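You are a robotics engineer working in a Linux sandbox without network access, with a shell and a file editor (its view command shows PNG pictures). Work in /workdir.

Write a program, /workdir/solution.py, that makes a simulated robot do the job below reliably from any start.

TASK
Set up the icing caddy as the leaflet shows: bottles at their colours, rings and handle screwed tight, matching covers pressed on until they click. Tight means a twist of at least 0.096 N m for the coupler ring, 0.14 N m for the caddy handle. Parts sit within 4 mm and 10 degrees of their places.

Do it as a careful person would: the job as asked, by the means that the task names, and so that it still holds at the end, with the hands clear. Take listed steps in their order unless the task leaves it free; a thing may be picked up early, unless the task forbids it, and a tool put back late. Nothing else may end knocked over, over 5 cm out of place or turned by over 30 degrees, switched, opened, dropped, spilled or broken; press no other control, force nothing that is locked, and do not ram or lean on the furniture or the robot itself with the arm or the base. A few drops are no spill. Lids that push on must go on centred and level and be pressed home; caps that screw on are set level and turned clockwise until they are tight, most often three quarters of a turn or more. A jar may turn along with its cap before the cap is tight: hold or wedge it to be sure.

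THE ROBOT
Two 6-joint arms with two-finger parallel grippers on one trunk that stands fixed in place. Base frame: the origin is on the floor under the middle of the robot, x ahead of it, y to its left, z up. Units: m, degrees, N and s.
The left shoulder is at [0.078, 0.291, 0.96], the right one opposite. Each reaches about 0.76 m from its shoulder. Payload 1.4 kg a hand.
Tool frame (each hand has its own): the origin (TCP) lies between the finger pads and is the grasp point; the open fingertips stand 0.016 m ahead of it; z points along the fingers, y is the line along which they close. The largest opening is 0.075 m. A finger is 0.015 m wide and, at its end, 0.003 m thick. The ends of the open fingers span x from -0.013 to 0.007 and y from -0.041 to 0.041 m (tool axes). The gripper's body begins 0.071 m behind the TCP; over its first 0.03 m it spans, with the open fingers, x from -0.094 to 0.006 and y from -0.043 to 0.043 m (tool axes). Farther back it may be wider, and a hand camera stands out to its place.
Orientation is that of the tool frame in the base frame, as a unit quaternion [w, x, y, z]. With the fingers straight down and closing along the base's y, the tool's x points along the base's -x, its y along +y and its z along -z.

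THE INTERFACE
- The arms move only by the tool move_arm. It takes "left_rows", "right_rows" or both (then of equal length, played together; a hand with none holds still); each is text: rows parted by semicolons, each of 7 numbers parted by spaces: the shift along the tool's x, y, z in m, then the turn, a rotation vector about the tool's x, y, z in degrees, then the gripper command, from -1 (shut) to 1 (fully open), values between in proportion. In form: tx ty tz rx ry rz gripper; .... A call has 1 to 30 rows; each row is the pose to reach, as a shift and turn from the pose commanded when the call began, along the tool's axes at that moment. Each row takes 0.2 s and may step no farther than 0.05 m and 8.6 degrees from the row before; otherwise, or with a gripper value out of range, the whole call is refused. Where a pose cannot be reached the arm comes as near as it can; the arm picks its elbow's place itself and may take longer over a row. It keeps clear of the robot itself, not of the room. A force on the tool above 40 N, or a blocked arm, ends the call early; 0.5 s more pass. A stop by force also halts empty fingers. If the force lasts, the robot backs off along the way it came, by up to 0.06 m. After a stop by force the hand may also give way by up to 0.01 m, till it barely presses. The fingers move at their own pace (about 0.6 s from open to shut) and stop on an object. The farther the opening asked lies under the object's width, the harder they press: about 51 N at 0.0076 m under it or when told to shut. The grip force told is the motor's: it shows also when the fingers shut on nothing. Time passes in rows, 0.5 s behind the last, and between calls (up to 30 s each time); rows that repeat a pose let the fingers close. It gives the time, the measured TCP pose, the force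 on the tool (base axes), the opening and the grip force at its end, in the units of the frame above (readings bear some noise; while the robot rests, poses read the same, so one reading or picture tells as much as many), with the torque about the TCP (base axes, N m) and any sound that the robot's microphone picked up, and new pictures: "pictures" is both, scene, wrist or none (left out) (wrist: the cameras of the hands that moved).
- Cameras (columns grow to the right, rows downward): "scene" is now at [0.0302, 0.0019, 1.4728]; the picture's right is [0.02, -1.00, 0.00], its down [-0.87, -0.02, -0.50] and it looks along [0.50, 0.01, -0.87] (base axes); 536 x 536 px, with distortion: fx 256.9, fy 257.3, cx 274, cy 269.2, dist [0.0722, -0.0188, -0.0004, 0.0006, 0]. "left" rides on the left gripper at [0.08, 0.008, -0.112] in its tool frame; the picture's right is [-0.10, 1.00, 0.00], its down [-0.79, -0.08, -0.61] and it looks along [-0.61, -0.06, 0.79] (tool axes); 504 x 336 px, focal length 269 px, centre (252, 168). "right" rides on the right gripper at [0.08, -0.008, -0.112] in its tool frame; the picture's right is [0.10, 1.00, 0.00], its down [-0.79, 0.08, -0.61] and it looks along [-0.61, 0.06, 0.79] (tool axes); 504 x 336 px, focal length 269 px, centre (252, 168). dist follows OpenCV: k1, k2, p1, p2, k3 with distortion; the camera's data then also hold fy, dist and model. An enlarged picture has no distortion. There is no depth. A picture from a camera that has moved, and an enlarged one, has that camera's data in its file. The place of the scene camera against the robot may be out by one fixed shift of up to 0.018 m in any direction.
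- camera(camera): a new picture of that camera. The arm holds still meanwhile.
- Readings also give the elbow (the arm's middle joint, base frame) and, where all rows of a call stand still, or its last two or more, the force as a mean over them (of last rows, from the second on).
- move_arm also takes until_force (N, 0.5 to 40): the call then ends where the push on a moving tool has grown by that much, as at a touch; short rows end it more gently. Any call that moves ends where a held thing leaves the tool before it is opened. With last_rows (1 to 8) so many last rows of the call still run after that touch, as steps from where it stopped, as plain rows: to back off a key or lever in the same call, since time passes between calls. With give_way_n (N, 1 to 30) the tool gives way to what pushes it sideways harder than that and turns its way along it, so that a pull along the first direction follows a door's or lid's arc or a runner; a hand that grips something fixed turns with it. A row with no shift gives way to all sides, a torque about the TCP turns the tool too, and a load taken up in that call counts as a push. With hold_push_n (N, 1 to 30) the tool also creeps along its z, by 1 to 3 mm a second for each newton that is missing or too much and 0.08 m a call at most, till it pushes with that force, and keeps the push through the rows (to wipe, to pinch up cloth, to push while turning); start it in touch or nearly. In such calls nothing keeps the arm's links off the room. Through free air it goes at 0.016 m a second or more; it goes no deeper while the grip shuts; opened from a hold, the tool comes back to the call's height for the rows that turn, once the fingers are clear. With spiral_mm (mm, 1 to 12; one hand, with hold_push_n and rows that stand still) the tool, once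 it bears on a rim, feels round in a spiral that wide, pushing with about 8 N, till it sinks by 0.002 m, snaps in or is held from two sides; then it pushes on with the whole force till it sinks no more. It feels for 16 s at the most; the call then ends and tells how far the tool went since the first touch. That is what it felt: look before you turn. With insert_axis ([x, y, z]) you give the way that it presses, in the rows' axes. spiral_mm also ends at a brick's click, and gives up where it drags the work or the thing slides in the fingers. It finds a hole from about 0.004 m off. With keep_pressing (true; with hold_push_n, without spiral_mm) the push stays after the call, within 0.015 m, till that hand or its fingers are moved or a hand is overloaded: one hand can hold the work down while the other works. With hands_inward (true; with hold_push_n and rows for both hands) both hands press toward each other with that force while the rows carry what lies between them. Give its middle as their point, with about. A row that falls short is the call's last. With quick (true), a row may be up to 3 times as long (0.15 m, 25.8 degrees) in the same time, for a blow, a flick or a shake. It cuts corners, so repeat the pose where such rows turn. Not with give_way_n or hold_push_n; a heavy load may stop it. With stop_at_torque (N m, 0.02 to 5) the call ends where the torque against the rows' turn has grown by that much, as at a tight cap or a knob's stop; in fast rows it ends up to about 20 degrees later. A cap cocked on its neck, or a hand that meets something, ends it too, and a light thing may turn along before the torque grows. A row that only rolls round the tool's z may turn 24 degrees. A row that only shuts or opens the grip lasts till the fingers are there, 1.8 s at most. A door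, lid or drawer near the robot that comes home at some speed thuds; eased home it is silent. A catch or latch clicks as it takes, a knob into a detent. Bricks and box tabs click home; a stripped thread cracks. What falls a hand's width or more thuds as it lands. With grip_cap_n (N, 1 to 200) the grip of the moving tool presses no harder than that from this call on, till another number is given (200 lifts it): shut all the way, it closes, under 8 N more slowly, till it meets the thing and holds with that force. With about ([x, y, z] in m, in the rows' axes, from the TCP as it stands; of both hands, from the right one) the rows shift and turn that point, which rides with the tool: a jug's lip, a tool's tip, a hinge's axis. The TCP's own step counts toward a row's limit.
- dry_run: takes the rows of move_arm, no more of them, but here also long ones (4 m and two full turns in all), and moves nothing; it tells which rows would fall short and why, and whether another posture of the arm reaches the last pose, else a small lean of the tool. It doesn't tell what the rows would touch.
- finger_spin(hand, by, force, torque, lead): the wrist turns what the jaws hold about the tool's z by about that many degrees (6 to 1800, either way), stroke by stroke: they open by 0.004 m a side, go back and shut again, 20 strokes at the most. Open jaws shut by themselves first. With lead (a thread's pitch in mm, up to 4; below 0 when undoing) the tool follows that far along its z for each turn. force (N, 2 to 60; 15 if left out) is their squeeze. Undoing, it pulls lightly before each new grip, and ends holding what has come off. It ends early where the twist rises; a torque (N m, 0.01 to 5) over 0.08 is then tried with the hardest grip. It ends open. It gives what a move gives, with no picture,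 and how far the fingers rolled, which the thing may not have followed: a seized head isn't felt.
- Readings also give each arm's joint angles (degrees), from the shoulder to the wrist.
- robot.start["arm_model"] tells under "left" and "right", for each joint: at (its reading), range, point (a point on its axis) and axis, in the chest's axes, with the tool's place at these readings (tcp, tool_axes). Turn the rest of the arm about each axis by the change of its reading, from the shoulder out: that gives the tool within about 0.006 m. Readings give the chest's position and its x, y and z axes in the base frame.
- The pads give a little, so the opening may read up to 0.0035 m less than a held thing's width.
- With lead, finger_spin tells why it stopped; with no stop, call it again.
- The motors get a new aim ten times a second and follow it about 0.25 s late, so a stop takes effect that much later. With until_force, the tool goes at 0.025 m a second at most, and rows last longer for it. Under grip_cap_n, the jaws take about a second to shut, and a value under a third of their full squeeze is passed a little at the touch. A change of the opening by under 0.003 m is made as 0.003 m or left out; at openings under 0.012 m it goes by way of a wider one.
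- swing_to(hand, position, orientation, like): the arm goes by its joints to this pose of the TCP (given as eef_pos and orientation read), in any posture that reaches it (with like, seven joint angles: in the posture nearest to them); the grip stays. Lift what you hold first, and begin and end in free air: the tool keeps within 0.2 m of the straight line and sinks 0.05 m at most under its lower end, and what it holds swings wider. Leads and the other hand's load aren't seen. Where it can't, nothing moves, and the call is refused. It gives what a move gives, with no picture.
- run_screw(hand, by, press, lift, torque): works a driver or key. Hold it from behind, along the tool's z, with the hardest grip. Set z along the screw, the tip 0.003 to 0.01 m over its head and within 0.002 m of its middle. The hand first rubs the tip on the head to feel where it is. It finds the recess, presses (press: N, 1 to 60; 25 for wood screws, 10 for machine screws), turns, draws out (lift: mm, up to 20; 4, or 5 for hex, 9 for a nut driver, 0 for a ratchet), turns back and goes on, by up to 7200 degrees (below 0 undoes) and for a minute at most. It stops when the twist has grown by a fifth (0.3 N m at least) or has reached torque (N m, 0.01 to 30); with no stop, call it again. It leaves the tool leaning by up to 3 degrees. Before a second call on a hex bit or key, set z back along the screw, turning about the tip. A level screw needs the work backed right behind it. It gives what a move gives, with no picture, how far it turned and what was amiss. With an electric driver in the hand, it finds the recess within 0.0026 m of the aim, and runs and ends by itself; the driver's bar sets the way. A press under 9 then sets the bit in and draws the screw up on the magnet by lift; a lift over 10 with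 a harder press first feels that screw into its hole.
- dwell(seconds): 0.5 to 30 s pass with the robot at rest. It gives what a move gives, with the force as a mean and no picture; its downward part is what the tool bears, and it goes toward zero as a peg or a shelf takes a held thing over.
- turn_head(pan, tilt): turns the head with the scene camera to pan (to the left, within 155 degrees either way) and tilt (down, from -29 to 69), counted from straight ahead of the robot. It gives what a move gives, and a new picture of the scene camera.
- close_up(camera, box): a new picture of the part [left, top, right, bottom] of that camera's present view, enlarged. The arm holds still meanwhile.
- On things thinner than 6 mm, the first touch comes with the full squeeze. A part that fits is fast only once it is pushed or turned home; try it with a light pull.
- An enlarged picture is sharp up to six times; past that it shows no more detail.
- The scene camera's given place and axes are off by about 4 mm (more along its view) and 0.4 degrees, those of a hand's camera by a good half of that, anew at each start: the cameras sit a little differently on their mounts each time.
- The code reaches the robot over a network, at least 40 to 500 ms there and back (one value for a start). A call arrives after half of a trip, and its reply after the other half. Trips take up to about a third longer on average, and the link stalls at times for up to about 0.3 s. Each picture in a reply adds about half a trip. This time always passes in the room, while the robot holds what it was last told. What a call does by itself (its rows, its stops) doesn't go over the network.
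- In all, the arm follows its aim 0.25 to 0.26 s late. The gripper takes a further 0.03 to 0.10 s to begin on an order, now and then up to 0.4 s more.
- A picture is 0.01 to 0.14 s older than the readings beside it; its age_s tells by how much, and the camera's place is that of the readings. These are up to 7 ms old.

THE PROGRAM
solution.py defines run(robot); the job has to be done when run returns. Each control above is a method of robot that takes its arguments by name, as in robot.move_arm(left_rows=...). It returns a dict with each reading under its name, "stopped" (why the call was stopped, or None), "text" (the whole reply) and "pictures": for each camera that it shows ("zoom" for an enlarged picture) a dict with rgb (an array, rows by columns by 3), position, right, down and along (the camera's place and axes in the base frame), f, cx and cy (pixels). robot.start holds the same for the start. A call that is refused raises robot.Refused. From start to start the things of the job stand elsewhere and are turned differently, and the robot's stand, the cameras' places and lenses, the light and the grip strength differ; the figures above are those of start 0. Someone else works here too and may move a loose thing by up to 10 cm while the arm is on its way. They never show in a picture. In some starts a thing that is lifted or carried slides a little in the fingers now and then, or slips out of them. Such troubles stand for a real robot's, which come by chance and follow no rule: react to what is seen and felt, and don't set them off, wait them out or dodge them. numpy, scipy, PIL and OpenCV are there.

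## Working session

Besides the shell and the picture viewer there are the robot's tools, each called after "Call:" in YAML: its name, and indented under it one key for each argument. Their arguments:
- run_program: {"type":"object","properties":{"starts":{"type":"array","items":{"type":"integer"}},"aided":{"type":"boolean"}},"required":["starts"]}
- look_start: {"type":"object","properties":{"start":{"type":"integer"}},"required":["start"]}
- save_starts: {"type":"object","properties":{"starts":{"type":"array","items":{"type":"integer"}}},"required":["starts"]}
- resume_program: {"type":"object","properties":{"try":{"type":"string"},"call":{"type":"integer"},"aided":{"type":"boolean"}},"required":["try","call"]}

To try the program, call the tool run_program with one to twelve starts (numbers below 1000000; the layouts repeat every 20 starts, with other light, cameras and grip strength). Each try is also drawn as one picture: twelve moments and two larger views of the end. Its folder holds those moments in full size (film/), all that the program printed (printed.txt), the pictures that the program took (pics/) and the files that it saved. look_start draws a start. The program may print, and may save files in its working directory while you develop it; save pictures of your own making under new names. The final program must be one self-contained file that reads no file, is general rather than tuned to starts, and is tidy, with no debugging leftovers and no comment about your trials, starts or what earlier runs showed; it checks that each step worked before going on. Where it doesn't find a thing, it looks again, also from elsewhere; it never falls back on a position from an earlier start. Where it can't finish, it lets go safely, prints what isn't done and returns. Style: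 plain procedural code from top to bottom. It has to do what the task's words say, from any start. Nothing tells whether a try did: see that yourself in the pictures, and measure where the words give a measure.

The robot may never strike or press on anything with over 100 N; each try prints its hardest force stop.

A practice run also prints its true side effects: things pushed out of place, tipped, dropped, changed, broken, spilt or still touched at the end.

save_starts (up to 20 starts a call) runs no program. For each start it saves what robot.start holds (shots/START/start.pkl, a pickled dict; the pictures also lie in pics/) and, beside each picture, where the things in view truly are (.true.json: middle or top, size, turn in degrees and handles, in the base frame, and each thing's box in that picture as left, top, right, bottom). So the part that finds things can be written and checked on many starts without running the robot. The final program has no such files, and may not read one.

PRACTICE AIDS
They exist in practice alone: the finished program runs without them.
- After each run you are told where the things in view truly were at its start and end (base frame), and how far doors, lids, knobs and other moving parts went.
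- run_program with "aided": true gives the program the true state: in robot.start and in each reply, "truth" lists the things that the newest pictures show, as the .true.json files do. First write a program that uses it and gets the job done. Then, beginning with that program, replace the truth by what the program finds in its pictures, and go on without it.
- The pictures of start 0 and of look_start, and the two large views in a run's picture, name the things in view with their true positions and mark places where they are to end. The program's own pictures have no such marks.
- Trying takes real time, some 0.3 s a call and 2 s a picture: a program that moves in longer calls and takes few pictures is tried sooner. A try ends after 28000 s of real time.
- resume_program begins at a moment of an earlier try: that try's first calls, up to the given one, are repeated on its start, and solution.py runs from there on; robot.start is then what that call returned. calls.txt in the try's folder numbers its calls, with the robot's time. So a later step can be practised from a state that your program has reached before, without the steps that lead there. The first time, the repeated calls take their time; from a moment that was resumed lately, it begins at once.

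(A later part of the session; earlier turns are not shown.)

Call:
run_program:
  starts: [1,4,5,11,13,16,17,19,26,27,29,34]
  aided: true

```text
start 1: the program ran to its end; ended at 1002 s after 511 calls; force stops 0; side effects: none; picture: runs/030_start1/film.png
truly, at the start (base frame, m): red icing bottle middle [0.425, 0.18, 0.821], turned -90.0 degrees; icing tip middle [0.36, -0.034, 0.773], turned -61.0 degrees; yellow icing bottle middle [0.685, 0.203, 0.802], turned -10.0 degrees; icing tip middle [0.437, -0.245, 0.785], turned 68.0 degrees; green icing bottle middle [0.53, 0.18, 0.821], turned -90.0 degrees; icing tip middle [0.662, -0.021, 0.764], turned -93.0 degrees; blue icing bottle middle [0.425, 0.26, 0.821], turned -90.0 degrees; icing tip middle [0.36, -0.208, 0.773], turned -161.0 degrees; tip brush middle [0.53, 0.33, 0.82], turned -90.0 degrees; coupler ring middle [0.485, -0.1, 0.774], turned -90.0 degrees; red tip cover middle [0.555, -0.22, 0.786], turned -90.0 degrees; coupler ring middle [0.501, -0.16, 0.774], turned 54.0 degrees; yellow tip cover middle [0.619, -0.127, 0.781], turned 0.0 degrees; coupler ring middle [0.485, -0.22, 0.774], turned -90.0 degrees; green tip cover middle [0.555, -0.28, 0.786], turned -90.0 degrees; coupler ring middle [0.485, -0.28, 0.774], turned -90.0 degrees
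truly, at the end (base frame, m): red icing bottle middle [0.517, 0.072, 0.829], turned -90.0 degrees; icing tip middle [0.517, 0.073, 0.893], turned -166.0 degrees; yellow icing bottle middle [0.516, -0.011, 0.829], turned 0.0 degrees; icing tip middle [0.516, -0.011, 0.893], turned 97.0 degrees; green icing bottle middle [0.432, 0.072, 0.829], turned 180.0 degrees; icing tip middle [0.662, -0.021, 0.764], turned -93.0 degrees; blue icing bottle middle [0.432, -0.012, 0.829], turned 180.0 degrees; icing tip middle [0.315, -0.099, 0.773], turned 170.0 degrees; tip brush middle [0.408, 0.029, 0.828], turned -90.0 degrees; coupler ring middle [0.485, -0.1, 0.774], turned -90.0 degrees; red tip cover middle [0.555, -0.22, 0.786], turned -90.0 degrees; coupler ring middle [0.501, -0.16, 0.774], turned 54.0 degrees; yellow tip cover middle [0.619, -0.127, 0.781], turned 0.0 degrees; coupler ring middle [0.485, -0.22, 0.774], turned -90.0 degrees; green tip cover middle [0.555, -0.28, 0.786], turned -90.0 degrees; coupler ring middle [0.485, -0.28, 0.774], turned -90.0 degrees
Not done: tip at green, tip at blue, ring at red, ring at yellow, ring at green, ring at blue, cover at red, cover at yellow, cover at green, cover at blue, handle
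real time 1975 robot 1228 calls 512 sim 890.0

start 4: the program ran to its end; ended at 1548 s after 548 calls; force stops 0; side effects: none; picture: runs/030_start4/film.png
truly, at the start (base frame, m): red icing bottle middle [0.425, 0.13, 0.821], turned -90.0 degrees; icing tip middle [0.385, -0.157, 0.785], turned -63.0 degrees; yellow icing bottle middle [0.53, 0.21, 0.821], turned -90.0 degrees; icing tip middle [0.327, -0.208, 0.773], turned -45.0 degrees; green icing bottle middle [0.642, 0.124, 0.809], turned 95.0 degrees; icing tip middle [0.336, -0.264, 0.773], turned -152.0 degrees; blue icing bottle middle [0.425, 0.21, 0.821], turned -90.0 degrees; icing tip middle [0.429, -0.269, 0.785], turned 157.0 degrees; coupler ring middle [0.485, -0.15, 0.774], turned -90.0 degrees; red tip cover middle [0.59, -0.276, 0.781], turned 112.0 degrees; coupler ring middle [0.485, -0.21, 0.774], turned -90.0 degrees; yellow tip cover middle [0.643, -0.133, 0.769], turned -155.0 degrees; coupler ring middle [0.485, -0.27, 0.774], turned -90.0 degrees; green tip cover middle [0.555, -0.33, 0.786], turned -90.0 degrees; coupler ring middle [0.485, -0.33, 0.774], turned -90.0 degrees; blue tip cover middle [0.577, -0.18, 0.781], turned 132.0 degrees
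truly, at the end (base frame, m): red icing bottle middle [0.514, 0.012, 0.829], turned -96.0 degrees; icing tip middle [0.385, -0.157, 0.785], turned -63.0 degrees; yellow icing bottle middle [0.646, 0.226, 0.809], turned -120.0 degrees; icing tip middle [0.327, -0.208, 0.773], turned -45.0 degrees; green icing bottle middle [0.43, 0.019, 0.829], turned -5.0 degrees; icing tip middle [0.336, -0.264, 0.773], turned -152.0 degrees; blue icing bottle middle [0.421, -0.063, 0.829], turned -95.0 degrees; icing tip middle [0.429, -0.269, 0.785], turned 157.0 degrees; tip brush middle [0.4, -0.02, 0.828], turned -141.0 degrees; coupler ring middle [0.485, -0.15, 0.774], turned -90.0 degrees; red tip cover middle [0.59, -0.276, 0.781], turned 112.0 degrees; coupler ring middle [0.485, -0.21, 0.774], turned -90.0 degrees; yellow tip cover middle [0.643, -0.133, 0.769], turned -167.0 degrees; coupler ring middle [0.485, -0.27, 0.774], turned -90.0 degrees; green tip cover middle [0.555, -0.33, 0.786], turned -90.0 degrees; coupler ring middle [0.485, -0.33, 0.774], turned -90.0 degrees
Not done: bottle at yellow, tip at red, tip at yellow, tip at green, tip at blue, ring at red, ring at yellow, ring at green, ring at blue, cover at red, cover at yellow, cover at green, cover at blue, handle
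real time 2829 robot 2114 calls 549 sim 1547.5

start 5: the program ran to its end; ended at 2450 s after 1232 calls; force stops 0; side effects: caddy handle is still touched; picture: runs/030_start5/film.png
truly, at the start (base frame, m): red icing bottle middle [0.425, 0.08, 0.821], turned -90.0 degrees; icing tip middle [0.352, -0.187, 0.773], turned -44.0 degrees; yellow icing bottle middle [0.53, 0.16, 0.821], turned -90.0 degrees; icing tip middle [0.359, -0.351, 0.773], turned 25.0 degrees; green icing bottle middle [0.53, 0.08, 0.821], turned -90.0 degrees; icing tip middle [0.567, -0.266, 0.785], turned -90.0 degrees; blue icing bottle middle [0.354, 0.141, 0.809], turned 86.0 degrees; icing tip middle [0.341, -0.266, 0.773], turned 103.0 degrees; tip brush middle [0.53, 0.23, 0.82], turned -90.0 degrees; coupler ring middle [0.485, -0.2, 0.774], turned -90.0 degrees; red tip cover middle [0.603, -0.351, 0.781], turned -67.0 degrees; coupler ring middle [0.469, -0.264, 0.774], turned -25.0 degrees; yellow tip cover middle [0.599, -0.12, 0.781], turned 5.0 degrees; coupler ring middle [0.485, -0.32, 0.774], turned -90.0 degrees; green tip cover middle [0.555, -0.38, 0.786], turned -90.0 degrees; coupler ring middle [0.485, -0.38, 0.774], turned -90.0 degrees
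truly, at the end (base frame, m): red icing bottle middle [0.516, -0.029, 0.829], turned -92.0 degrees; yellow icing bottle middle [0.516, -0.113, 0.829], turned -1.0 degrees; green icing bottle middle [0.432, -0.029, 0.829], turned 178.0 degrees; blue icing bottle middle [0.432, -0.113, 0.829], turned 88.0 degrees; tip brush middle [0.406, -0.07, 0.828], turned -120.0 degrees; coupler ring middle [0.432, -0.113, 0.87], turned -33.0 degrees; red tip cover middle [0.516, -0.029, 0.899], turned -150.0 degrees; coupler ring middle [0.516, -0.029, 0.87], turned 30.0 degrees; yellow tip cover middle [0.516, -0.113, 0.899], turned -75.0 degrees; coupler ring middle [0.432, -0.029, 0.87], turned -18.0 degrees; green tip cover middle [0.433, -0.029, 0.899], turned -46.0 degrees; coupler ring middle [0.516, -0.113, 0.87], turned -1.0 degrees; blue tip cover middle [0.432, -0.113, 0.899], turned 24.0 degrees; caddy handle middle [0.446, -0.08, 1.017], turned 117.0 degrees; icing caddy middle [0.475, -0.07, 0.789], turned -90.0 degrees; grey work board middle [0.5, -0.07, 0.771], turned -90.0 degrees
Not done: handle
real time 4890 robot 4151 calls 1233 sim 2449.6

start 11: the program ran to its end; ended at 3246 s after 1612 calls; force stops 0; side effects: none; picture: runs/030_start11/film.png
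truly, at the start (base frame, m): red icing bottle middle [0.352, 0.09, 0.809], turned 56.0 degrees; icing tip middle [0.359, -0.194, 0.773], turned 134.0 degrees; yellow icing bottle middle [0.53, 0.16, 0.821], turned -90.0 degrees; icing tip middle [0.538, -0.313, 0.785], turned 123.0 degrees; green icing bottle middle [0.53, 0.08, 0.821], turned -90.0 degrees; icing tip middle [0.334, -0.284, 0.764], turned -112.0 degrees; blue icing bottle middle [0.283, 0.181, 0.774], turned 177.0 degrees; icing tip middle [0.346, -0.326, 0.773], turned -179.0 degrees; coupler ring middle [0.485, -0.2, 0.774], turned -90.0 degrees; red tip cover middle [0.652, -0.345, 0.769], turned 103.0 degrees; coupler ring middle [0.485, -0.26, 0.774], turned -90.0 degrees; yellow tip cover middle [0.601, -0.116, 0.781], turned 40.0 degrees; coupler ring middle [0.485, -0.32, 0.774], turned -90.0 degrees; green tip cover middle [0.555, -0.38, 0.786], turned -90.0 degrees; coupler ring middle [0.485, -0.38, 0.774], turned -90.0 degrees; blue tip cover middle [0.587, -0.265, 0.781], turned -10.0 degrees
truly, at the end (base frame, m): red icing bottle middle [0.515, -0.028, 0.829], turned 0.0 degrees; icing tip middle [0.515, -0.111, 0.893], turned 133.0 degrees; yellow icing bottle middle [0.516, -0.111, 0.829], turned -2.0 degrees; icing tip middle [0.432, -0.027, 0.893], turned 155.0 degrees; green icing bottle middle [0.432, -0.028, 0.829], turned 179.0 degrees; blue icing bottle middle [0.432, -0.112, 0.829], turned -92.0 degrees; tip brush middle [0.406, -0.07, 0.828], turned -105.0 degrees; coupler ring middle [0.515, -0.028, 0.87], turned -45.0 degrees; red tip cover middle [0.514, -0.029, 0.899], turned 180.0 degrees; coupler ring middle [0.516, -0.111, 0.87], turned -17.0 degrees;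 yellow tip cover middle [0.515, -0.111, 0.899], turned -174.0 degrees; coupler ring middle [0.432, -0.112, 0.87], turned -18.0 degrees; green tip cover middle [0.432, -0.027, 0.899], turned -45.0 degrees; coupler ring middle [0.432, -0.028, 0.87], turned -1.0 degrees; blue tip cover middle [0.431, -0.113, 0.899], turned -91.0 degrees; caddy handle middle [0.474, -0.07, 0.88], turned -120.0 degrees
Done.
real time 6334 robot 5557 calls 1613 sim 3245.7

start 13: the program ran to its end; ended at 3267 s after 1498 calls; force stops 0; side effects: none; picture: runs/030_start13/film.png
truly, at the start (base frame, m): red icing bottle middle [0.425, 0.13, 0.821], turned -90.0 degrees; icing tip middle [0.333, -0.18, 0.764], turned 81.0 degrees; yellow icing bottle middle [0.53, 0.21, 0.821], turned -90.0 degrees; icing tip middle [0.605, -0.218, 0.785], turned -83.0 degrees; green icing bottle middle [0.53, 0.13, 0.821], turned -90.0 degrees; icing tip middle [0.427, -0.204, 0.785], turned 9.0 degrees; blue icing bottle middle [0.33, 0.209, 0.809], turned 104.0 degrees; icing tip middle [0.34, -0.243, 0.773], turned -142.0 degrees; tip brush middle [0.53, 0.28, 0.82], turned -90.0 degrees; coupler ring middle [0.485, -0.15, 0.774], turned -90.0 degrees; red tip cover middle [0.555, -0.27, 0.786], turned -90.0 degrees; coupler ring middle [0.485, -0.21, 0.774], turned -90.0 degrees; yellow tip cover middle [0.593, -0.121, 0.781], turned -168.0 degrees; coupler ring middle [0.485, -0.27, 0.774], turned -90.0 degrees; green tip cover middle [0.604, -0.292, 0.781], turned 73.0 degrees; coupler ring middle [0.485, -0.33, 0.774], turned -90.0 degrees
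truly, at the end (base frame, m): red icing bottle middle [0.516, 0.021, 0.829], turned -91.0 degrees; yellow icing bottle middle [0.517, -0.061, 0.829], turned -90.0 degrees; icing tip middle [0.432, 0.021, 0.893], turned -45.0 degrees; green icing bottle middle [0.432, 0.021, 0.829], turned 180.0 degrees; blue icing bottle middle [0.432, -0.062, 0.829], turned 88.0 degrees; tip brush middle [0.407, -0.02, 0.828], turned -106.0 degrees; coupler ring middle [0.432, -0.062, 0.87], turned -32.0 degrees; red tip cover middle [0.516, 0.021, 0.899], turned -60.0 degrees; coupler ring middle [0.432, 0.021, 0.87], turned -16.0 degrees; yellow tip cover middle [0.517, -0.062, 0.899], turned 143.0 degrees; coupler ring middle [0.517, -0.061, 0.87], turned -15.0 degrees; green tip cover middle [0.432, 0.021, 0.899], turned -134.0 degrees; coupler ring middle [0.516, 0.021, 0.87], turned -17.0 degrees; blue tip cover middle [0.433, -0.062, 0.899], turned -89.0 degrees; caddy handle middle [0.474, -0.02, 0.88], turned -165.0 degrees
Done.
real time 6391 robot 5659 calls 1499 sim 3267.2

start 16: the program ran to its end; ended at 5243 s after 2036 calls; force stops 0; side effects: none; picture: runs/030_start16/film.png
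truly, at the start (base frame, m): red icing bottle middle [0.292, 0.124, 0.774], turned 87.0 degrees; icing tip middle [0.425, -0.176, 0.785], turned 11.0 degrees; yellow icing bottle middle [0.53, 0.21, 0.821], turned -90.0 degrees; icing tip middle [0.611, -0.158, 0.785], turned -54.0 degrees; green icing bottle middle [0.53, 0.13, 0.821], turned -90.0 degrees; icing tip middle [0.32, -0.305, 0.773], turned 101.0 degrees; blue icing bottle middle [0.271, 0.199, 0.774], turned -10.0 degrees; icing tip middle [0.415, -0.33, 0.785], turned -90.0 degrees; coupler ring middle [0.485, -0.15, 0.774], turned -90.0 degrees; red tip cover middle [0.541, -0.258, 0.781], turned 86.0 degrees; coupler ring middle [0.485, -0.21, 0.774], turned -90.0 degrees; yellow tip cover middle [0.594, -0.103, 0.781], turned -139.0 degrees; coupler ring middle [0.47, -0.272, 0.774], turned 76.0 degrees; green tip cover middle [0.608, -0.308, 0.781], turned 0.0 degrees; coupler ring middle [0.485, -0.33, 0.774], turned -90.0 degrees; blue tip cover middle [0.555, -0.21, 0.786], turned -90.0 degrees
truly, at the end (base frame, m): red icing bottle middle [0.517, 0.025, 0.829], turned -94.0 degrees; icing tip middle [0.434, 0.033, 0.893], turned 11.0 degrees; yellow icing bottle middle [0.485, -0.034, 0.826], turned -120.0 degrees; green icing bottle middle [0.434, 0.032, 0.83], turned 176.0 degrees; blue icing bottle middle [0.426, -0.055, 0.83], turned 86.0 degrees; tip brush middle [0.401, -0.018, 0.838], turned -137.0 degrees; coupler ring middle [0.426, -0.055, 0.87], turned -34.0 degrees; red tip cover middle [0.517, 0.025, 0.899], turned -154.0 degrees; coupler ring middle [0.434, 0.033, 0.871], turned -19.0 degrees; yellow tip cover middle [0.423, -0.006, 0.843], turned -122.0 degrees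; coupler ring middle [0.517, 0.025, 0.87], turned 147.0 degrees; green tip cover middle [0.434, 0.033, 0.899], turned 161.0 degrees; coupler ring middle [0.449, -0.017, 0.836], turned -95.0 degrees; blue tip cover middle [0.425, -0.055, 0.899], turned -79.0 degrees; caddy handle middle [0.321, 0.241, 0.772], turned -96.0 degrees
Not done: cover at yellow, handle
real time 9258 robot 8457 calls 2037 sim 5242.6

start 17: the program ran to its end; ended at 423 s after 153 calls; force stops 0; side effects: icing brush is still touched; picture: runs/030_start17/film.png
truly, at the start (base frame, m): red icing bottle middle [0.425, 0.23, 0.821], turned -90.0 degrees; icing tip middle [0.35, 0.148, 0.773], turned -29.0 degrees; yellow icing bottle middle [0.645, 0.293, 0.809], turned 102.0 degrees; icing tip middle [0.333, -0.149, 0.773], turned 98.0 degrees; green icing bottle middle [0.6, 0.159, 0.821], turned 0.0 degrees; icing tip middle [0.556, -0.04, 0.785], turned -4.0 degrees; blue icing bottle middle [0.425, 0.31, 0.821], turned -90.0 degrees; icing tip middle [0.618, -0.209, 0.785], turned -21.0 degrees; coupler ring middle [0.485, -0.05, 0.774], turned -90.0 degrees; red tip cover middle [0.544, -0.178, 0.781], turned -84.0 degrees; coupler ring middle [0.485, -0.11, 0.774], turned -90.0 degrees; yellow tip cover middle [0.699, -0.037, 0.769], turned -177.0 degrees; coupler ring middle [0.485, -0.17, 0.774], turned -90.0 degrees; green tip cover middle [0.555, -0.23, 0.786], turned -90.0 degrees; coupler ring middle [0.485, -0.23, 0.774], turned -90.0 degrees; blue tip cover middle [0.543, -0.094, 0.781], turned 119.0 degrees
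truly, at the end (base frame, m): red icing bottle middle [0.425, 0.23, 0.821], turned -90.0 degrees; icing tip middle [0.35, 0.148, 0.773], turned -29.0 degrees; yellow icing bottle middle [0.645, 0.293, 0.809], turned 102.0 degrees; icing tip middle [0.333, -0.149, 0.773], turned 98.0 degrees; green icing bottle middle [0.6, 0.159, 0.821], turned 0.0 degrees; icing tip middle [0.556, -0.04, 0.785], turned -4.0 degrees; blue icing bottle middle [0.425, 0.31, 0.821], turned -90.0 degrees; icing tip middle [0.618, -0.209, 0.785], turned -21.0 degrees; tip brush middle [0.401, 0.083, 0.864], turned -151.0 degrees; coupler ring middle [0.485, -0.05, 0.774], turned -90.0 degrees; red tip cover middle [0.544, -0.178, 0.781], turned -84.0 degrees; coupler ring middle [0.485, -0.11, 0.774], turned -90.0 degrees; yellow tip cover middle [0.699, -0.037, 0.769], turned -177.0 degrees; coupler ring middle [0.485, -0.17, 0.774], turned -90.0 degrees; green tip cover middle [0.555, -0.23, 0.786], turned -90.0 degrees; coupler ring middle [0.485, -0.23, 0.774], turned -90.0 degrees
Not done: brush, bottle at yellow, bottle at red, bottle at blue, bottle at green, tip at red, tip at yellow, tip at green, tip at blue, ring at red, ring at yellow, ring at green, ring at blue, cover at red, cover at yellow, cover at green, cover at blue, handle
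real time 1146 robot 463 calls 154 sim 422.5

start 19: the program ran to its end; ended at 3174 s after 1439 calls; force stops 0; side effects: none; picture: runs/030_start19/film.png
truly, at the start (base frame, m): red icing bottle middle [0.425, 0.13, 0.821], turned -90.0 degrees; icing tip middle [0.34, -0.154, 0.764], turned 102.0 degrees; yellow icing bottle middle [0.53, 0.21, 0.821], turned -90.0 degrees; icing tip middle [0.645, -0.077, 0.773], turned 92.0 degrees; green icing bottle middle [0.648, 0.122, 0.809], turned 80.0 degrees; icing tip middle [0.415, -0.27, 0.785], turned -90.0 degrees; blue icing bottle middle [0.425, 0.21, 0.821], turned -90.0 degrees; icing tip middle [0.342, -0.266, 0.773], turned -134.0 degrees; coupler ring middle [0.485, -0.15, 0.774], turned -90.0 degrees; red tip cover middle [0.647, -0.247, 0.769], turned 118.0 degrees; coupler ring middle [0.505, -0.22, 0.774], turned 93.0 degrees; yellow tip cover middle [0.654, -0.188, 0.769], turned -109.0 degrees; coupler ring middle [0.485, -0.27, 0.774], turned -90.0 degrees; green tip cover middle [0.555, -0.33, 0.786], turned -90.0 degrees; coupler ring middle [0.485, -0.33, 0.774], turned -90.0 degrees; blue tip cover middle [0.555, -0.21, 0.786], turned -90.0 degrees
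truly, at the end (base frame, m): red icing bottle middle [0.517, 0.022, 0.829], turned -93.0 degrees; icing tip middle [0.432, 0.02, 0.893], turned -124.0 degrees; yellow icing bottle middle [0.517, -0.063, 0.829], turned -93.0 degrees; green icing bottle middle [0.432, 0.021, 0.829], turned -1.0 degrees; blue icing bottle middle [0.432, -0.063, 0.829], turned 179.0 degrees; tip brush middle [0.407, -0.02, 0.828], turned -103.0 degrees; coupler ring middle [0.432, 0.021, 0.87], turned -16.0 degrees; red tip cover middle [0.517, 0.022, 0.899], turned 172.0 degrees; coupler ring middle [0.432, -0.063, 0.87], turned 151.0 degrees; yellow tip cover middle [0.517, -0.063, 0.899], turned -135.0 degrees; coupler ring middle [0.517, -0.063, 0.87], turned -28.0 degrees; green tip cover middle [0.432, 0.02, 0.899], turned -45.0 degrees; coupler ring middle [0.517, 0.022, 0.87], turned -3.0 degrees; blue tip cover middle [0.432, -0.063, 0.899], turned -75.0 degrees; caddy handle middle [0.475, -0.02, 0.88], turned -149.0 degrees
Done.
real time 6069 robot 5335 calls 1440 sim 3174.0

start 26: the program ran to its end; ended at 4443 s after 1721 calls; force stops 0; side effects: none; picture: runs/030_start26/film.png
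truly, at the start (base frame, m): red icing bottle middle [0.425, 0.08, 0.821], turned -90.0 degrees; icing tip middle [0.34, 0.053, 0.764], turned 100.0 degrees; yellow icing bottle middle [0.53, 0.16, 0.821], turned -90.0 degrees; icing tip middle [0.394, -0.36, 0.785], turned -89.0 degrees; green icing bottle middle [0.53, 0.08, 0.821], turned -90.0 degrees; icing tip middle [0.357, -0.292, 0.773], turned 100.0 degrees; blue icing bottle middle [0.288, 0.215, 0.774], turned -180.0 degrees; icing tip middle [0.331, -0.246, 0.773], turned -59.0 degrees; tip brush middle [0.53, 0.23, 0.82], turned -90.0 degrees; coupler ring middle [0.485, -0.2, 0.774], turned -90.0 degrees; red tip cover middle [0.643, -0.326, 0.769], turned -175.0 degrees; coupler ring middle [0.485, -0.26, 0.774], turned -90.0 degrees; yellow tip cover middle [0.587, -0.196, 0.781], turned 55.0 degrees; coupler ring middle [0.485, -0.32, 0.774], turned -90.0 degrees; green tip cover middle [0.577, -0.346, 0.781], turned -41.0 degrees; coupler ring middle [0.485, -0.38, 0.774], turned -90.0 degrees
truly, at the end (base frame, m): red icing bottle middle [0.516, -0.028, 0.829], turned -92.0 degrees; yellow icing bottle middle [0.516, -0.113, 0.829], turned -3.0 degrees; green icing bottle middle [0.432, -0.029, 0.829], turned -93.0 degrees; blue icing bottle middle [0.432, -0.112, 0.829], turned -93.0 degrees; tip brush middle [0.407, -0.07, 0.828], turned -106.0 degrees; coupler ring middle [0.432, -0.112, 0.87], turned -21.0 degrees; red tip cover middle [0.516, -0.028, 0.899], turned 167.0 degrees; coupler ring middle [0.432, -0.029, 0.87], turned -32.0 degrees; yellow tip cover middle [0.516, -0.112, 0.899], turned -90.0 degrees; coupler ring middle [0.516, -0.028, 0.87], turned -16.0 degrees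; green tip cover middle [0.432, -0.028, 0.899], turned -179.0 degrees; coupler ring middle [0.516, -0.113, 0.87], turned -47.0 degrees; blue tip cover middle [0.432, -0.112, 0.899], turned 165.0 degrees; caddy handle middle [0.474, -0.071, 0.88], turned -156.0 degrees
Done.
real time 7892 robot 7065 calls 1722 sim 4443.2

start 27: the program ran to its end; ended at 3427 s after 1404 calls; force stops 0; side effects: none; picture: runs/030_start27/film.png
truly, at the start (base frame, m): red icing bottle middle [0.353, 0.148, 0.809], turned -90.0 degrees; icing tip middle [0.437, -0.131, 0.785], turned -6.0 degrees; yellow icing bottle middle [0.53, 0.26, 0.821], turned -90.0 degrees; icing tip middle [0.322, -0.203, 0.773], turned -29.0 degrees; green icing bottle middle [0.53, 0.18, 0.821], turned -90.0 degrees; icing tip middle [0.685, -0.211, 0.764], turned -67.0 degrees; blue icing bottle middle [0.345, 0.218, 0.809], turned -175.0 degrees; icing tip middle [0.415, -0.28, 0.785], turned -90.0 degrees; coupler ring middle [0.485, -0.1, 0.774], turned -90.0 degrees; red tip cover middle [0.555, -0.22, 0.786], turned -90.0 degrees; coupler ring middle [0.485, -0.16, 0.774], turned -90.0 degrees; yellow tip cover middle [0.607, -0.125, 0.781], turned 0.0 degrees; coupler ring middle [0.44, -0.219, 0.774], turned 159.0 degrees; green tip cover middle [0.555, -0.28, 0.786], turned -90.0 degrees; coupler ring middle [0.485, -0.28, 0.774], turned -90.0 degrees; blue tip cover middle [0.555, -0.16, 0.786], turned -90.0 degrees
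truly, at the end (base frame, m): red icing bottle middle [0.515, 0.071, 0.829], turned 0.0 degrees; icing tip middle [0.432, 0.072, 0.893], turned 12.0 degrees; yellow icing bottle middle [0.516, -0.012, 0.829], turned -92.0 degrees; green icing bottle middle [0.432, 0.071, 0.829], turned 179.0 degrees; blue icing bottle middle [0.432, -0.012, 0.829], turned 178.0 degrees; tip brush middle [0.406, 0.03, 0.828], turned -135.0 degrees; coupler ring middle [0.432, -0.012, 0.87], turned -48.0 degrees; red tip cover middle [0.516, 0.071, 0.899], turned -60.0 degrees; coupler ring middle [0.432, 0.071, 0.87], turned -17.0 degrees; yellow tip cover middle [0.515, -0.012, 0.899], turned -93.0 degrees; coupler ring middle [0.515, 0.071, 0.87], turned 175.0 degrees; green tip cover middle [0.432, 0.072, 0.899], turned -44.0 degrees; coupler ring middle [0.516, -0.012, 0.87], turned -33.0 degrees; blue tip cover middle [0.431, -0.013, 0.899], turned -60.0 degrees; caddy handle middle [0.474, 0.03, 0.88], turned 140.0 degrees
Done.
real time 6759 robot 6017 calls 1405 sim 3426.8

start 29: the program ran to its end; ended at 3340 s after 1503 calls; force stops 0; side effects: none; picture: runs/030_start29/film.png
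truly, at the start (base frame, m): red icing bottle middle [0.354, 0.109, 0.809], turned -94.0 degrees; icing tip middle [0.387, -0.146, 0.785], turned 1.0 degrees; yellow icing bottle middle [0.53, 0.21, 0.821], turned -90.0 degrees; icing tip middle [0.359, -0.251, 0.773], turned -129.0 degrees; green icing bottle middle [0.53, 0.13, 0.821], turned -90.0 degrees; icing tip middle [0.59, -0.139, 0.785], turned 5.0 degrees; blue icing bottle middle [0.355, 0.184, 0.809], turned -8.0 degrees; icing tip middle [0.386, -0.19, 0.785], turned 120.0 degrees; coupler ring middle [0.485, -0.15, 0.774], turned -90.0 degrees; red tip cover middle [0.68, -0.223, 0.769], turned -146.0 degrees; coupler ring middle [0.485, -0.21, 0.774], turned -90.0 degrees; yellow tip cover middle [0.644, -0.142, 0.769], turned 18.0 degrees; coupler ring middle [0.485, -0.27, 0.774], turned -90.0 degrees; green tip cover middle [0.562, -0.306, 0.781], turned -94.0 degrees; coupler ring middle [0.485, -0.33, 0.774], turned -90.0 degrees; blue tip cover middle [0.567, -0.22, 0.781], turned 108.0 degrees
truly, at the end (base frame, m): red icing bottle middle [0.516, 0.022, 0.829], turned 178.0 degrees; icing tip middle [0.432, 0.022, 0.893], turned 33.0 degrees; yellow icing bottle middle [0.516, -0.062, 0.829], turned -2.0 degrees; green icing bottle middle [0.432, 0.022, 0.829], turned 178.0 degrees; blue icing bottle middle [0.432, -0.062, 0.829], turned -2.0 degrees; icing tip middle [0.515, -0.062, 0.893], turned 133.0 degrees; tip brush middle [0.406, -0.02, 0.828], turned -135.0 degrees; coupler ring middle [0.432, -0.062, 0.87], turned -33.0 degrees; red tip cover middle [0.515, 0.021, 0.899], turned 120.0 degrees; coupler ring middle [0.432, 0.022, 0.87], turned -18.0 degrees; yellow tip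 cover middle [0.515, -0.062, 0.899], turned 143.0 degrees; coupler ring middle [0.516, -0.062, 0.87], turned -17.0 degrees; green tip cover middle [0.432, 0.022, 0.899], turned -118.0 degrees; coupler ring middle [0.516, 0.022, 0.87], turned -16.0 degrees; blue tip cover middle [0.431, -0.062, 0.899], turned -121.0 degrees; caddy handle middle [0.474, -0.02, 0.88], turned 151.0 degrees
Done.
real time 6226 robot 5477 calls 1504 sim 3340.2

start 34: the program ran to its end; ended at 927 s after 422 calls; force stops 0; side effects: none; picture: runs/030_start34/film.png
truly, at the start (base frame, m): red icing bottle middle [0.293, 0.047, 0.774], turned 104.0 degrees; icing tip middle [0.398, -0.227, 0.785], turned -160.0 degrees; yellow icing bottle middle [0.53, 0.16, 0.821], turned -90.0 degrees; icing tip middle [0.618, -0.256, 0.785], turned -168.0 degrees; green icing bottle middle [0.53, 0.08, 0.821], turned -90.0 degrees; icing tip middle [0.57, -0.324, 0.785], turned -103.0 degrees; blue icing bottle middle [0.283, 0.14, 0.78], turned 90.0 degrees; icing tip middle [0.319, -0.308, 0.773], turned 161.0 degrees; tip brush middle [0.53, 0.23, 0.82], turned -90.0 degrees; coupler ring middle [0.485, -0.2, 0.774], turned -90.0 degrees; red tip cover middle [0.696, -0.26, 0.769], turned 45.0 degrees; coupler ring middle [0.485, -0.26, 0.774], turned -90.0 degrees; yellow tip cover middle [0.604, -0.145, 0.781], turned -55.0 degrees; coupler ring middle [0.485, -0.32, 0.774], turned -90.0 degrees; green tip cover middle [0.555, -0.38, 0.786], turned -90.0 degrees; coupler ring middle [0.485, -0.38, 0.774], turned -90.0 degrees
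truly, at the end (base frame, m): red icing bottle middle [0.517, -0.027, 0.829], turned -91.0 degrees; icing tip middle [0.398, -0.227, 0.785], turned -160.0 degrees; yellow icing bottle middle [0.516, -0.112, 0.829], turned 0.0 degrees; icing tip middle [0.618, -0.256, 0.785], turned -168.0 degrees; green icing bottle middle [0.433, -0.027, 0.829], turned 180.0 degrees; icing tip middle [0.57, -0.324, 0.785], turned -103.0 degrees; blue icing bottle middle [0.283, 0.14, 0.78], turned 90.0 degrees; icing tip middle [0.319, -0.308, 0.773], turned 161.0 degrees; tip brush middle [0.407, -0.07, 0.828], turned -106.0 degrees; coupler ring middle [0.485, -0.2, 0.774], turned -90.0 degrees; red tip cover middle [0.696, -0.26, 0.769], turned 45.0 degrees; coupler ring middle [0.485, -0.26, 0.774], turned -90.0 degrees; yellow tip cover middle [0.604, -0.145, 0.781], turned -55.0 degrees; coupler ring middle [0.485, -0.32, 0.774], turned -90.0 degrees; green tip cover middle [0.555, -0.38, 0.786], turned -90.0 degrees; coupler ring middle [0.485, -0.38, 0.774], turned -90.0 degrees
Not done: bottle at blue, tip at red, tip at yellow, tip at green, tip at blue, ring at red, ring at yellow, ring at green, ring at blue, cover at red, cover at yellow, cover at green, cover at blue, handle
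real time 1990 robot 1269 calls 423 sim 903.4
```

```bash
cd /workdir; for s in 1 4 5 16 17 34; do echo "== $s"; grep -E "Setback|STOP|EXCEPTION|REFUSED" runs/030_start$s/say.txt | cut -c1-130 | sed 's/\[[0-9]*\]//' | uniq -c | head -40; done
```

```text
== 1
      1 Setback: a move is out of reach.
     30 Setback: no grip reaches the tip.
== 4
      1 Setback: a move is out of reach.
     14 Setback: something is in the way of the left hand.
      1 Setback: the green bottle is not where it was.
     26 Setback: something is in the way of the left hand.
      1 EXCEPTION (mount if kind == "handle" else insert)(arm, leg.put, seat)
      2 EXCEPTION ^^^^
      1 Setback: the blue bottle does not go on its seat.
== 5
      1 Setback: a move is out of reach.
     18 Setback: there is no place to put the handle down.
== 16
      1 Setback: the red bottle does not go on its seat.
      1    STOP stopped in row 21 (left hand): the arm was blocked; the commanded pose is now the measured one []
      1 Setback: the left hand was stopped.
      1 Setback: something is in the way of the left hand.
      1    STOP stopped in row 17 (left hand): the held thing left the tool; the commanded pose is now the measured one []
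      1 Setback: the yellow cover slipped out of the fingers.
      1 Setback: the yellow cover was not found.
      1 Setback: the green cover does not click.
      1    STOP stopped in row 8 (left hand): the arm was blocked; the commanded pose is now the measured one ['left hand out of rea
      1 Setback: the left hand was stopped.
     10 Setback: the yellow cover was not found.
== 17
      1 Setback: the brush is not where it was.
      1 Setback: the brush does not go on its seat.
     17 Setback: there is no place to put the brush down.
== 34
      1 EXCEPTION (mount if kind == "handle" else insert)(arm, leg.put, seat)
      1 Setback: the red bottle does not go on its seat.
     15 Setback: no grip reaches the blue bottle.
```

```bash
cd /workdir; for s in 11 13 19 26 27 29; do echo "== $s"; grep -E "Setback|STOP|EXCEPTION|REFUSED" runs/030_start$s/say.txt | cut -c1-130 | uniq -c | head -30; done
```

```text
== 11
      1 Setback: something is in the way of the right hand.
== 13
      1 Setback: the yellow cover does not go on its seat.
      1 Setback: the yellow cover lies the other way round.
== 19
      1 Setback: the tip is not where it was.
== 26
      1 Setback: something is in the way of the left hand.
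      1 Setback: the green bottle does not go on its seat.
      1 Setback: the tip is not where it was.
      1 Setback: something is in the way of the right hand.
      1 Setback: the red cover lies the other way round.
      1   [1444] STOP stopped in row 5 (left hand): the held thing left the tool; the commanded pose is now the measured one []
      1 Setback: the handle slipped out of the fingers.
      1   [1486] STOP stopped in row 6 (right hand): the held thing left the tool; the commanded pose is now the measured one []
      1 Setback: the handle slipped out of the fingers.
== 27
== 29
      1 Setback: the handle's foot cannot be seen.
```

```bash
cd /workdir; grep -B14 -A2 EXCEPTION runs/030_start34/say.txt | cut -c1-170 | head -20;  grep -A26 EXCEPTION runs/030_start34/say.txt | cut -c1-170 | tail -22; echo; grep -A24 EXCEPTION runs/030_start4/say.txt | cut -c1-170 | grep -E "Error|File" | tail -12
```

```text
[131]   caddy 0.79 404 [-0.04  0.02  0.  ] -0.0
[137] PLAN red bottle left -100 9.9 2 [ 38.  39. 101.  44.  82.  51.] [ 26.  21. 132.  29.  98. -63.]
[141]   part red bottle 0.7 178 [-3.63  0.46  0.3 ] [-0.42  1.5  -0.13]
[142]   reach 0 [ 0.73  0.05 -1.21] 0.04
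[143]   width 39.2 41.0
[147]   held 0.67 150 1 [-0.43  0.64  0.63] [-0.29 -1.21  0.12]
[148]   reach 0 [ 0.57 -0.46  0.09] 0.21
[149]   put [-1.07  0.64 -0.87]
=== CHECKPOINT 153 bottle red t 416
[157]   caddy 0.79 404 [ 0.   -0.01 -0.  ] -0.0
[163] PLAN red bottle left 60 5.2 1 [-22.  29. 134.  28.  59.  64.] [ 46.  41.  97. -10. 128.  27.]
[167]   part red bottle 0.74 168 [-5.45  1.43 -2.95] [1.87 2.66 0.44]
[168]   reach 0 [-0.77 -0.66 -0.47] 0.25
[169]   width 39.6 41.0
EXCEPTION (mount if kind == "handle" else insert)(arm, leg.put, seat)
  File "solution.py", line 1502, in insert
    goal = shifted(sight_seat(arm, seat), nudge)
    sight_held(arm, picture)
    ~~~~~~~~~~^^^^^^^^^^^^^^
  File "solution.py", line 1399, in sight_held
    fits.append(fit([picture], part.shape, expected, prior, 4 * MM, screens(), tool[:3, 3], start))
                ~~~^^^^^^^^^^^^^^^^^^^^^^^^^^^^^^^^^^^^^^^^^^^^^^^^^^^^^^^^^^^^^^^^^^^^^^^^^^^^^^^
  File "solution.py", line 319, in fit
    terms = [edge_terms(picture, shape, current, centre, reach, others) for picture in pictures]
             ~~~~~~~~~~^^^^^^^^^^^^^^^^^^^^^^^^^^^^^^^^^^^^^^^^^^^^^^^^
  File "solution.py", line 285, in edge_terms
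    local, pixels, normals = visible_edges(picture, shape, frame, others)
                             ~~~~~~~~~~~~~^^^^^^^^^^^^^^^^^^^^^^^^^^^^^^^
  File "solution.py", line 263, in visible_edges
    cells = np.round(pixels[keep] * norm(points[0] - eye) / picture.f / (1.5 * MM)) @ [1, 1j]
                                         ~~~~~~^^^
IndexError: index 0 is out of bounds for axis 0 with size 0

=== CHECKPOINT 175 bottle red t 468
[177]   held 0.58 166 1 [0.78 0.25 0.82] [ 0.2  -2.86 -0.46]
[178]   reach 0 [ 0.   -0.31 -1.45] 0.19
[179]   put [ 0.12  0.2  -0.22]
[184]   caddy 0.79 404 [ 0.  0. -0.] 0.0
[190] PLAN red bottle left 40 3.3 1 [ 18.  42.  89.   9. 101.  13.] [ 41.  49.  74.  24. 115.  34.]

  File "solution.py", line 319, in fit
  File "solution.py", line 285, in edge_terms
  File "solution.py", line 263, in visible_edges
IndexError: index 0 is out of bounds for axis 0 with size 0
  File "solution.py", line 1782, in attempt
  File "solution.py", line 1776, in recover
  File "solution.py", line 1444, in put_down
  File "solution.py", line 1399, in sight_held
  File "solution.py", line 319, in fit
  File "solution.py", line 285, in edge_terms
  File "solution.py", line 263, in visible_edges
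IndexError: index 0 is out of bounds for axis 0 with size 0
```

```bash
cd /workdir; sed -n 1,200p runs/030_start17/say.txt | grep -v "^\[.*search" | cut -c1-170 | uniq | head -70
```

```text
[9]   caddy 0.74 460 [ 0.02 -0.   -0.  ] 0.0
=== CHECKPOINT 72 brush None t 228
[73]   caddy 0.74 460 [-0.  0. -0.] -0.0
[79] check tip 0.25 0.33
[85] PLAN brush left 30 3.2 1 [-14.  38.  88.  25.  76. -26.] [ 33.  20. 117.  12.  91.   2.]
[88]   part brush 0.38 99 [-6.3  -7.42 -2.61] [-0.02 -0.01  0.  ]
Setback: the brush is not where it was.
=== CHECKPOINT 88 brush None t 251
[91]   caddy 0.75 460 [ 0.01  0.02 -0.  ] -0.0
[97] check tip 0.24 0.32
[103] PLAN brush left 10 3.8 1 [-11.  51.  64.  55.  93.  19.] [32. 35. 90. 44. 90.  2.]
[106]   part brush 0.66 94 [3.43 2.47 1.4 ] [ 0.02  0.03 -0.  ]
[108]   reach 1 [-0.2  -0.18 -1.07] 0.23
[109]   width 9.0 9.6
[112]   held 0.7 61 1 [ 1.04  0.16 -0.96] [-0.25  1.92  0.06]
[112]   seat 0.71 345 [-0.54 -1.21  0.02]
[113]   reach 0 [ 0.1   0.54 -0.35] 0.15
[114]   held 0.7 65 1 [0.53 0.11 0.68] [-0.16  2.95  0.02]
[114]   seat 0.72 342 [-0.43 -0.72 -0.19]
[116]   reach 1 [-0.71 -0.2   0.62] 0.27
[117]   lower 18.5 0 [ 2.81 -2.03 25.66]
[118]   lower 29.5 0 [ 0.07  0.7  28.4 ]
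[119]   held 0.67 69 1 [ 0.34 -0.03  0.61] [-0.47  2.92  0.11]
[119]   seat 0.71 346 [ 0.03 -0.48 -0.26]
[120]   reach 0 [ 0.28 -0.18 -0.93] 0.28
[121]   held 0.63 71 1 [-0.12 -0.07  0.74] [-0.32  2.36  0.07]
[121]   seat 0.72 354 [ 0.22 -0.77 -0.23]
[122]   reach 0 [0.61 0.2  0.86] 0.13
[123]   lower 18.5 0 [ 0.82 -1.15 24.38]
[124]   lower 29.5 0 [ 0.75 -0.01 29.65]
[125]   held 0.66 66 7 [-1.8  -0.26 -0.22] [ 0.72 -7.83 -0.15]
[125]   seat 0.71 370 [ 0.42 -0.21 -0.37]
[126]   reach 0 [ 0.21  0.28 -0.15] 0.35
[127]   held 0.68 63 1 [ 0.24  0.26 -0.84] [ 0.25  0.27 -0.04]
[127]   seat 0.72 342 [-0.4  -0.82 -0.07]
[130]   reach 2 [-0.55 -0.24  0.61] 0.25
[131]   lower 18.5 0 [ 3.31 -1.9  25.68]
[132]   lower 29.5 0 [-0.08  0.07 29.12]
[133]   held 0.71 58 1 [-0.83  0.08 -1.25] [ 0.06  1.2  -0.01]
[133]   seat 0.72 343 [-0.35 -0.65 -0.22]
[135]   reach 1 [ 0.29  0.16 -0.26] 0.21
[136]   held 0.66 64 1 [0.44 0.07 0.22] [-0.12  2.91  0.02]
[136]   seat 0.72 345 [-0.07 -0.41 -0.12]
[137]   reach 0 [-0.31 -0.37 -0.76] 0.33
[138]   lower 18.5 0 [ 1.88 -1.31 26.32]
[139]   lower 29.5 0 [-1.    0.15 29.25]
[140]   held 0.65 63 1 [0.26 0.14 0.27] [ 0.08  3.17 -0.06]
[140]   seat 0.72 352 [ 0.1  -0.45 -0.14]
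[141]   reach 0 [ 0.06 -0.09 -0.25] 0.17
[142]   held 0.56 67 1 [-0.62 -0.14  0.76] [-0.26 -0.74  0.07]
[142]   seat 0.71 364 [ 0.21 -0.38 -0.37]
[143]   reach 0 [-0.22  0.42  1.03] 0.2
[144]   lower 18.5 0 [ 1.46 -1.54 25.72]
[145]   lower 29.5 0 [-0.22 -0.98 28.72]
[146]   held 0.58 65 1 [-0.04 -0.16  0.16] [-0.15  1.27  0.04]
[146]   seat 0.7 364 [-0.06 -0.89 -0.2 ]
[147]   reach 0 [ 0.42 -0.06  0.03] 0.17
[148]   held 0.58 65 1 [ 0.01 -0.13  0.55] [-0.6   2.04  0.21]
[148]   seat 0.71 369 [ 0.3   0.15 -0.28]
[150]   reach 1 [ 0.2  -0.47 -0.38] 0.43
[151]   lower 18.5 0 [ 1.91 -1.04 24.5 ]
[152]   lower 29.5 0 [ 0.66  0.17 29.27]
Setback: the brush does not go on its seat.
=== CHECKPOINT 152 brush None t 419
Setback: there is no place to put the brush down.
=== CHECKPOINT 153 brush None t 422
Setback: there is no place to put the brush down.
=== CHECKPOINT 153 brush None t 422
Setback: there is no place to put the brush down.
=== CHECKPOINT 153 brush None t 422
```

```bash
cd /workdir; ls runs/030_start17/dbg | head -40; cat my/mont.py; python3 my/mont.py tmp/m.png 3 0.55 runs/030_start17/dbg/{0088_part,0106_part,0112_seat,0114_seat,0121_seat,0127_seat}.jpg
```

```text
0088_part.jpg
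0088_part.pkl
0106_part.jpg
0106_part.pkl
0112_seat.jpg
0112_seat.pkl
0114_seat.jpg
0114_seat.pkl
0119_seat.jpg
0119_seat.pkl
0121_seat.jpg
0121_seat.pkl
0125_seat.jpg
0125_seat.pkl
0127_seat.jpg
0127_seat.pkl
0133_seat.jpg
0133_seat.pkl
0136_seat.jpg
0136_seat.pkl
0140_seat.jpg
0140_seat.pkl
0142_seat.jpg
0142_seat.pkl
0146_seat.jpg
0146_seat.pkl
0148_seat.jpg
0148_seat.pkl
import sys, cv2, numpy as np
def montage(files, out, cols=2, scale=1.0, label=True):
    ims=[cv2.imread(f) if isinstance(f,str) else f for f in files]
    ims=[cv2.resize(i,None,fx=scale,fy=scale,interpolation=cv2.INTER_CUBIC if scale>1 else cv2.INTER_AREA) for i in ims]
    h=max(i.shape[0] for i in ims); w=max(i.shape[1] for i in ims)
    rows=(len(ims)+cols-1)//cols
    M=np.zeros((rows*h,cols*w,3),np.uint8)
    for k,i in enumerate(ims):
        r,c=divmod(k,cols); M[r*h:r*h+i.shape[0],c*w:c*w+i.shape[1]]=i
        if label and isinstance(files[k],str):
            cv2.putText(M,'/'.join(files[k].split('/')[-3:]).replace('/pics','').replace('.png',''),(c*w+3,r*h+14),0,0.45,(0,255,255),1)
    cv2.imwrite(out,M)
if __name__=='__main__':
    montage(sys.argv[4:],sys.argv[1],int(sys.argv[2]),float(sys.argv[3]))
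```

View /workdir/tmp/m.png

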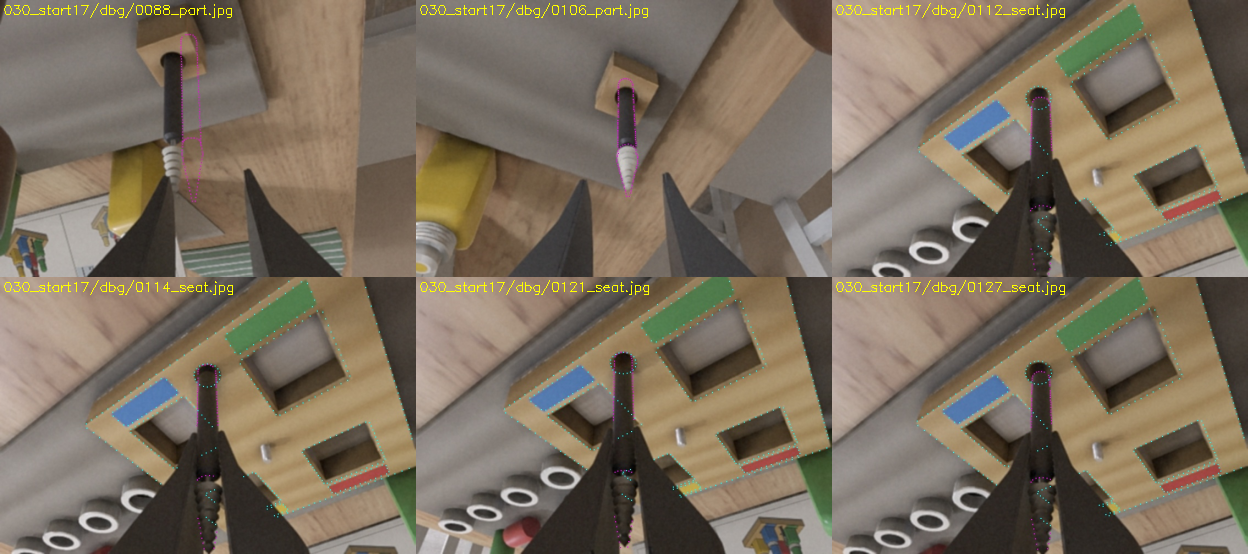

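```bash
cd /workdir; grep -n -B28 -A3 "out of reach" runs/030_start5/say.txt | cut -c1-170 | cut -d- -f2- | tail -34; echo; grep -B8 -A12 "a move is out of reach" runs/030_start1/say.txt | cut -c1-170
```

```text
[1186]   caddy 0.79 299 [-0.05 -0.01 -0.  ] 0.01
[1188] PLAN blue cover right 70 8.4 1 [  11.   64.   60.   32.  101. -116.] [  6.  13. 128.  -7.  29. -41.]
[1192]   part blue cover 0.82 71 [-2.2  -1.61 -1.76] [0.1  0.08 0.25]
[1195]   reach 2 [-0.73 -1.08 -1.57] 0.22
[1196]   width 30.2 31.0
[1200]   held 0.85 64 1 [-0.5  -0.21  0.79] [ 0.4  -1.52 -0.98]
[1200]   seat 0.73 45 [-0.6   0.71  0.36]
[1203]   reach 2 [ 0.09 -0.14  0.32] 0.43
[1204]   held 0.85 64 1 [ 0.71 -0.01 -0.69] [ 0.03 -1.07 -0.03]
[1204]   seat 0.72 62 [-0.78  1.38  0.5 ]
[1205]   reach 0 [-0.39  0.67 -0.45] 0.43
[1206]   lower 25.7 0 [-0.29 -1.17 24.76]
[1207]   lower 0.0 1.5 [-0.37 -1.04 -0.11]
[1208]   lower 0.0 8 [-0.57 -1.42 -2.79]
[1209]   lower 0.0 12 [-1.35 -2.05 -4.64]
  [1210] heard snap
[1210]   lower 0.0 16 [-2.1  -2.19 -6.49]
[1211]   lower 0.0 1 [ 0.05 -0.67 -1.23]
[1214]   seat 0.71 98 [-2.07 -3.87  0.77]
[1214]   sits right 0.83 71 [ 0.29  1.86 -2.19] 0.2
[1214]    TRUTH [] believed [ 445. -106.  897.]
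=== CHECKPOINT 1214 handle None t 2400
[1217]   caddy 0.79 300 [-0.   -0.03 -0.  ] -0.01
[1218] PLAN handle left 60 8.7 1 [-23.  26. 141.  15.  57.  84.] [39. 23. 99. -3. 85. -3.]
[1222]   part handle 0.65 123 [-2.15 -0.46 -1.8 ] [-0.14 -0.14 -0.37]
[1225]   reach 2 [-0.17  0.05 -0.04] 0.28
[1226]   width 33.8 30.6
[1231]   held 0.43 205 7 [  7.86   0.02 -11.52] [  0.15 -43.22  -0.06]
867:Setback: a move is out of reach.
=== CHECKPOINT 1231 handle None t 2444
Setback: there is no place to put the handle down.
=== CHECKPOINT 1232 handle None t 2450

[244]   sits left 0.71 209 [-0.81  0.08  0.67] 0.4
[244]    TRUTH [([0.432, 0.072, 0.829], 180.0, 0)] believed [430.  61. 835.]
=== CHECKPOINT 244 tip red t 664
[248]   caddy 0.79 314 [ 0.03  0.01 -0.  ] 0.04
[253] PLAN tip left 30 6.3 1 [ 60.  72.  37.  42. 104.  27.] [25. 40. 71. 38. 87. -5.]
[258]   part tip 0.76 97 [ 2.35 -3.1   1.78] [ 0.01 -0.07  0.  ]
[261]   reach 2 [-1.69  1.59 -1.24] 0.87
[262]   width 22.9 23.6
Setback: a move is out of reach.
=== CHECKPOINT 262 tip red t 704
[264]   held 0.82 71 1 [ 1.77 -0.1  -2.1 ] [ 0.37  0.27 -0.23]
[265]   reach 0 [-0.53  1.2  -0.86] 0.17
[266]   put [-0.75 -0.01  0.83]
[271]   caddy 0.79 314 [-0.1 -0.  -0. ] 0.0
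[276] PLAN tip left -30 6.2 1 [  61.   47.   96.   27.  118. -105.] [ 12.  51.  60.  61.  60. 103.]
[281]   part tip 0.79 98 [-1.78 -1.69  1.06] [-0.11 -0.15  0.  ]
[283]   reach 1 [-0.01 -0.77  0.54] 0.15
[284]   width 22.9 23.6
[290]   held 0.78 82 1 [ 0.54 -0.22 -0.59] [-0.06 -0.35 -0.05]
[290]   seat 0.71 62 [-1.42  0.03 -0.73]
[292]   reach 1 [ 0.38 -0.76  0.72] 0.09
```

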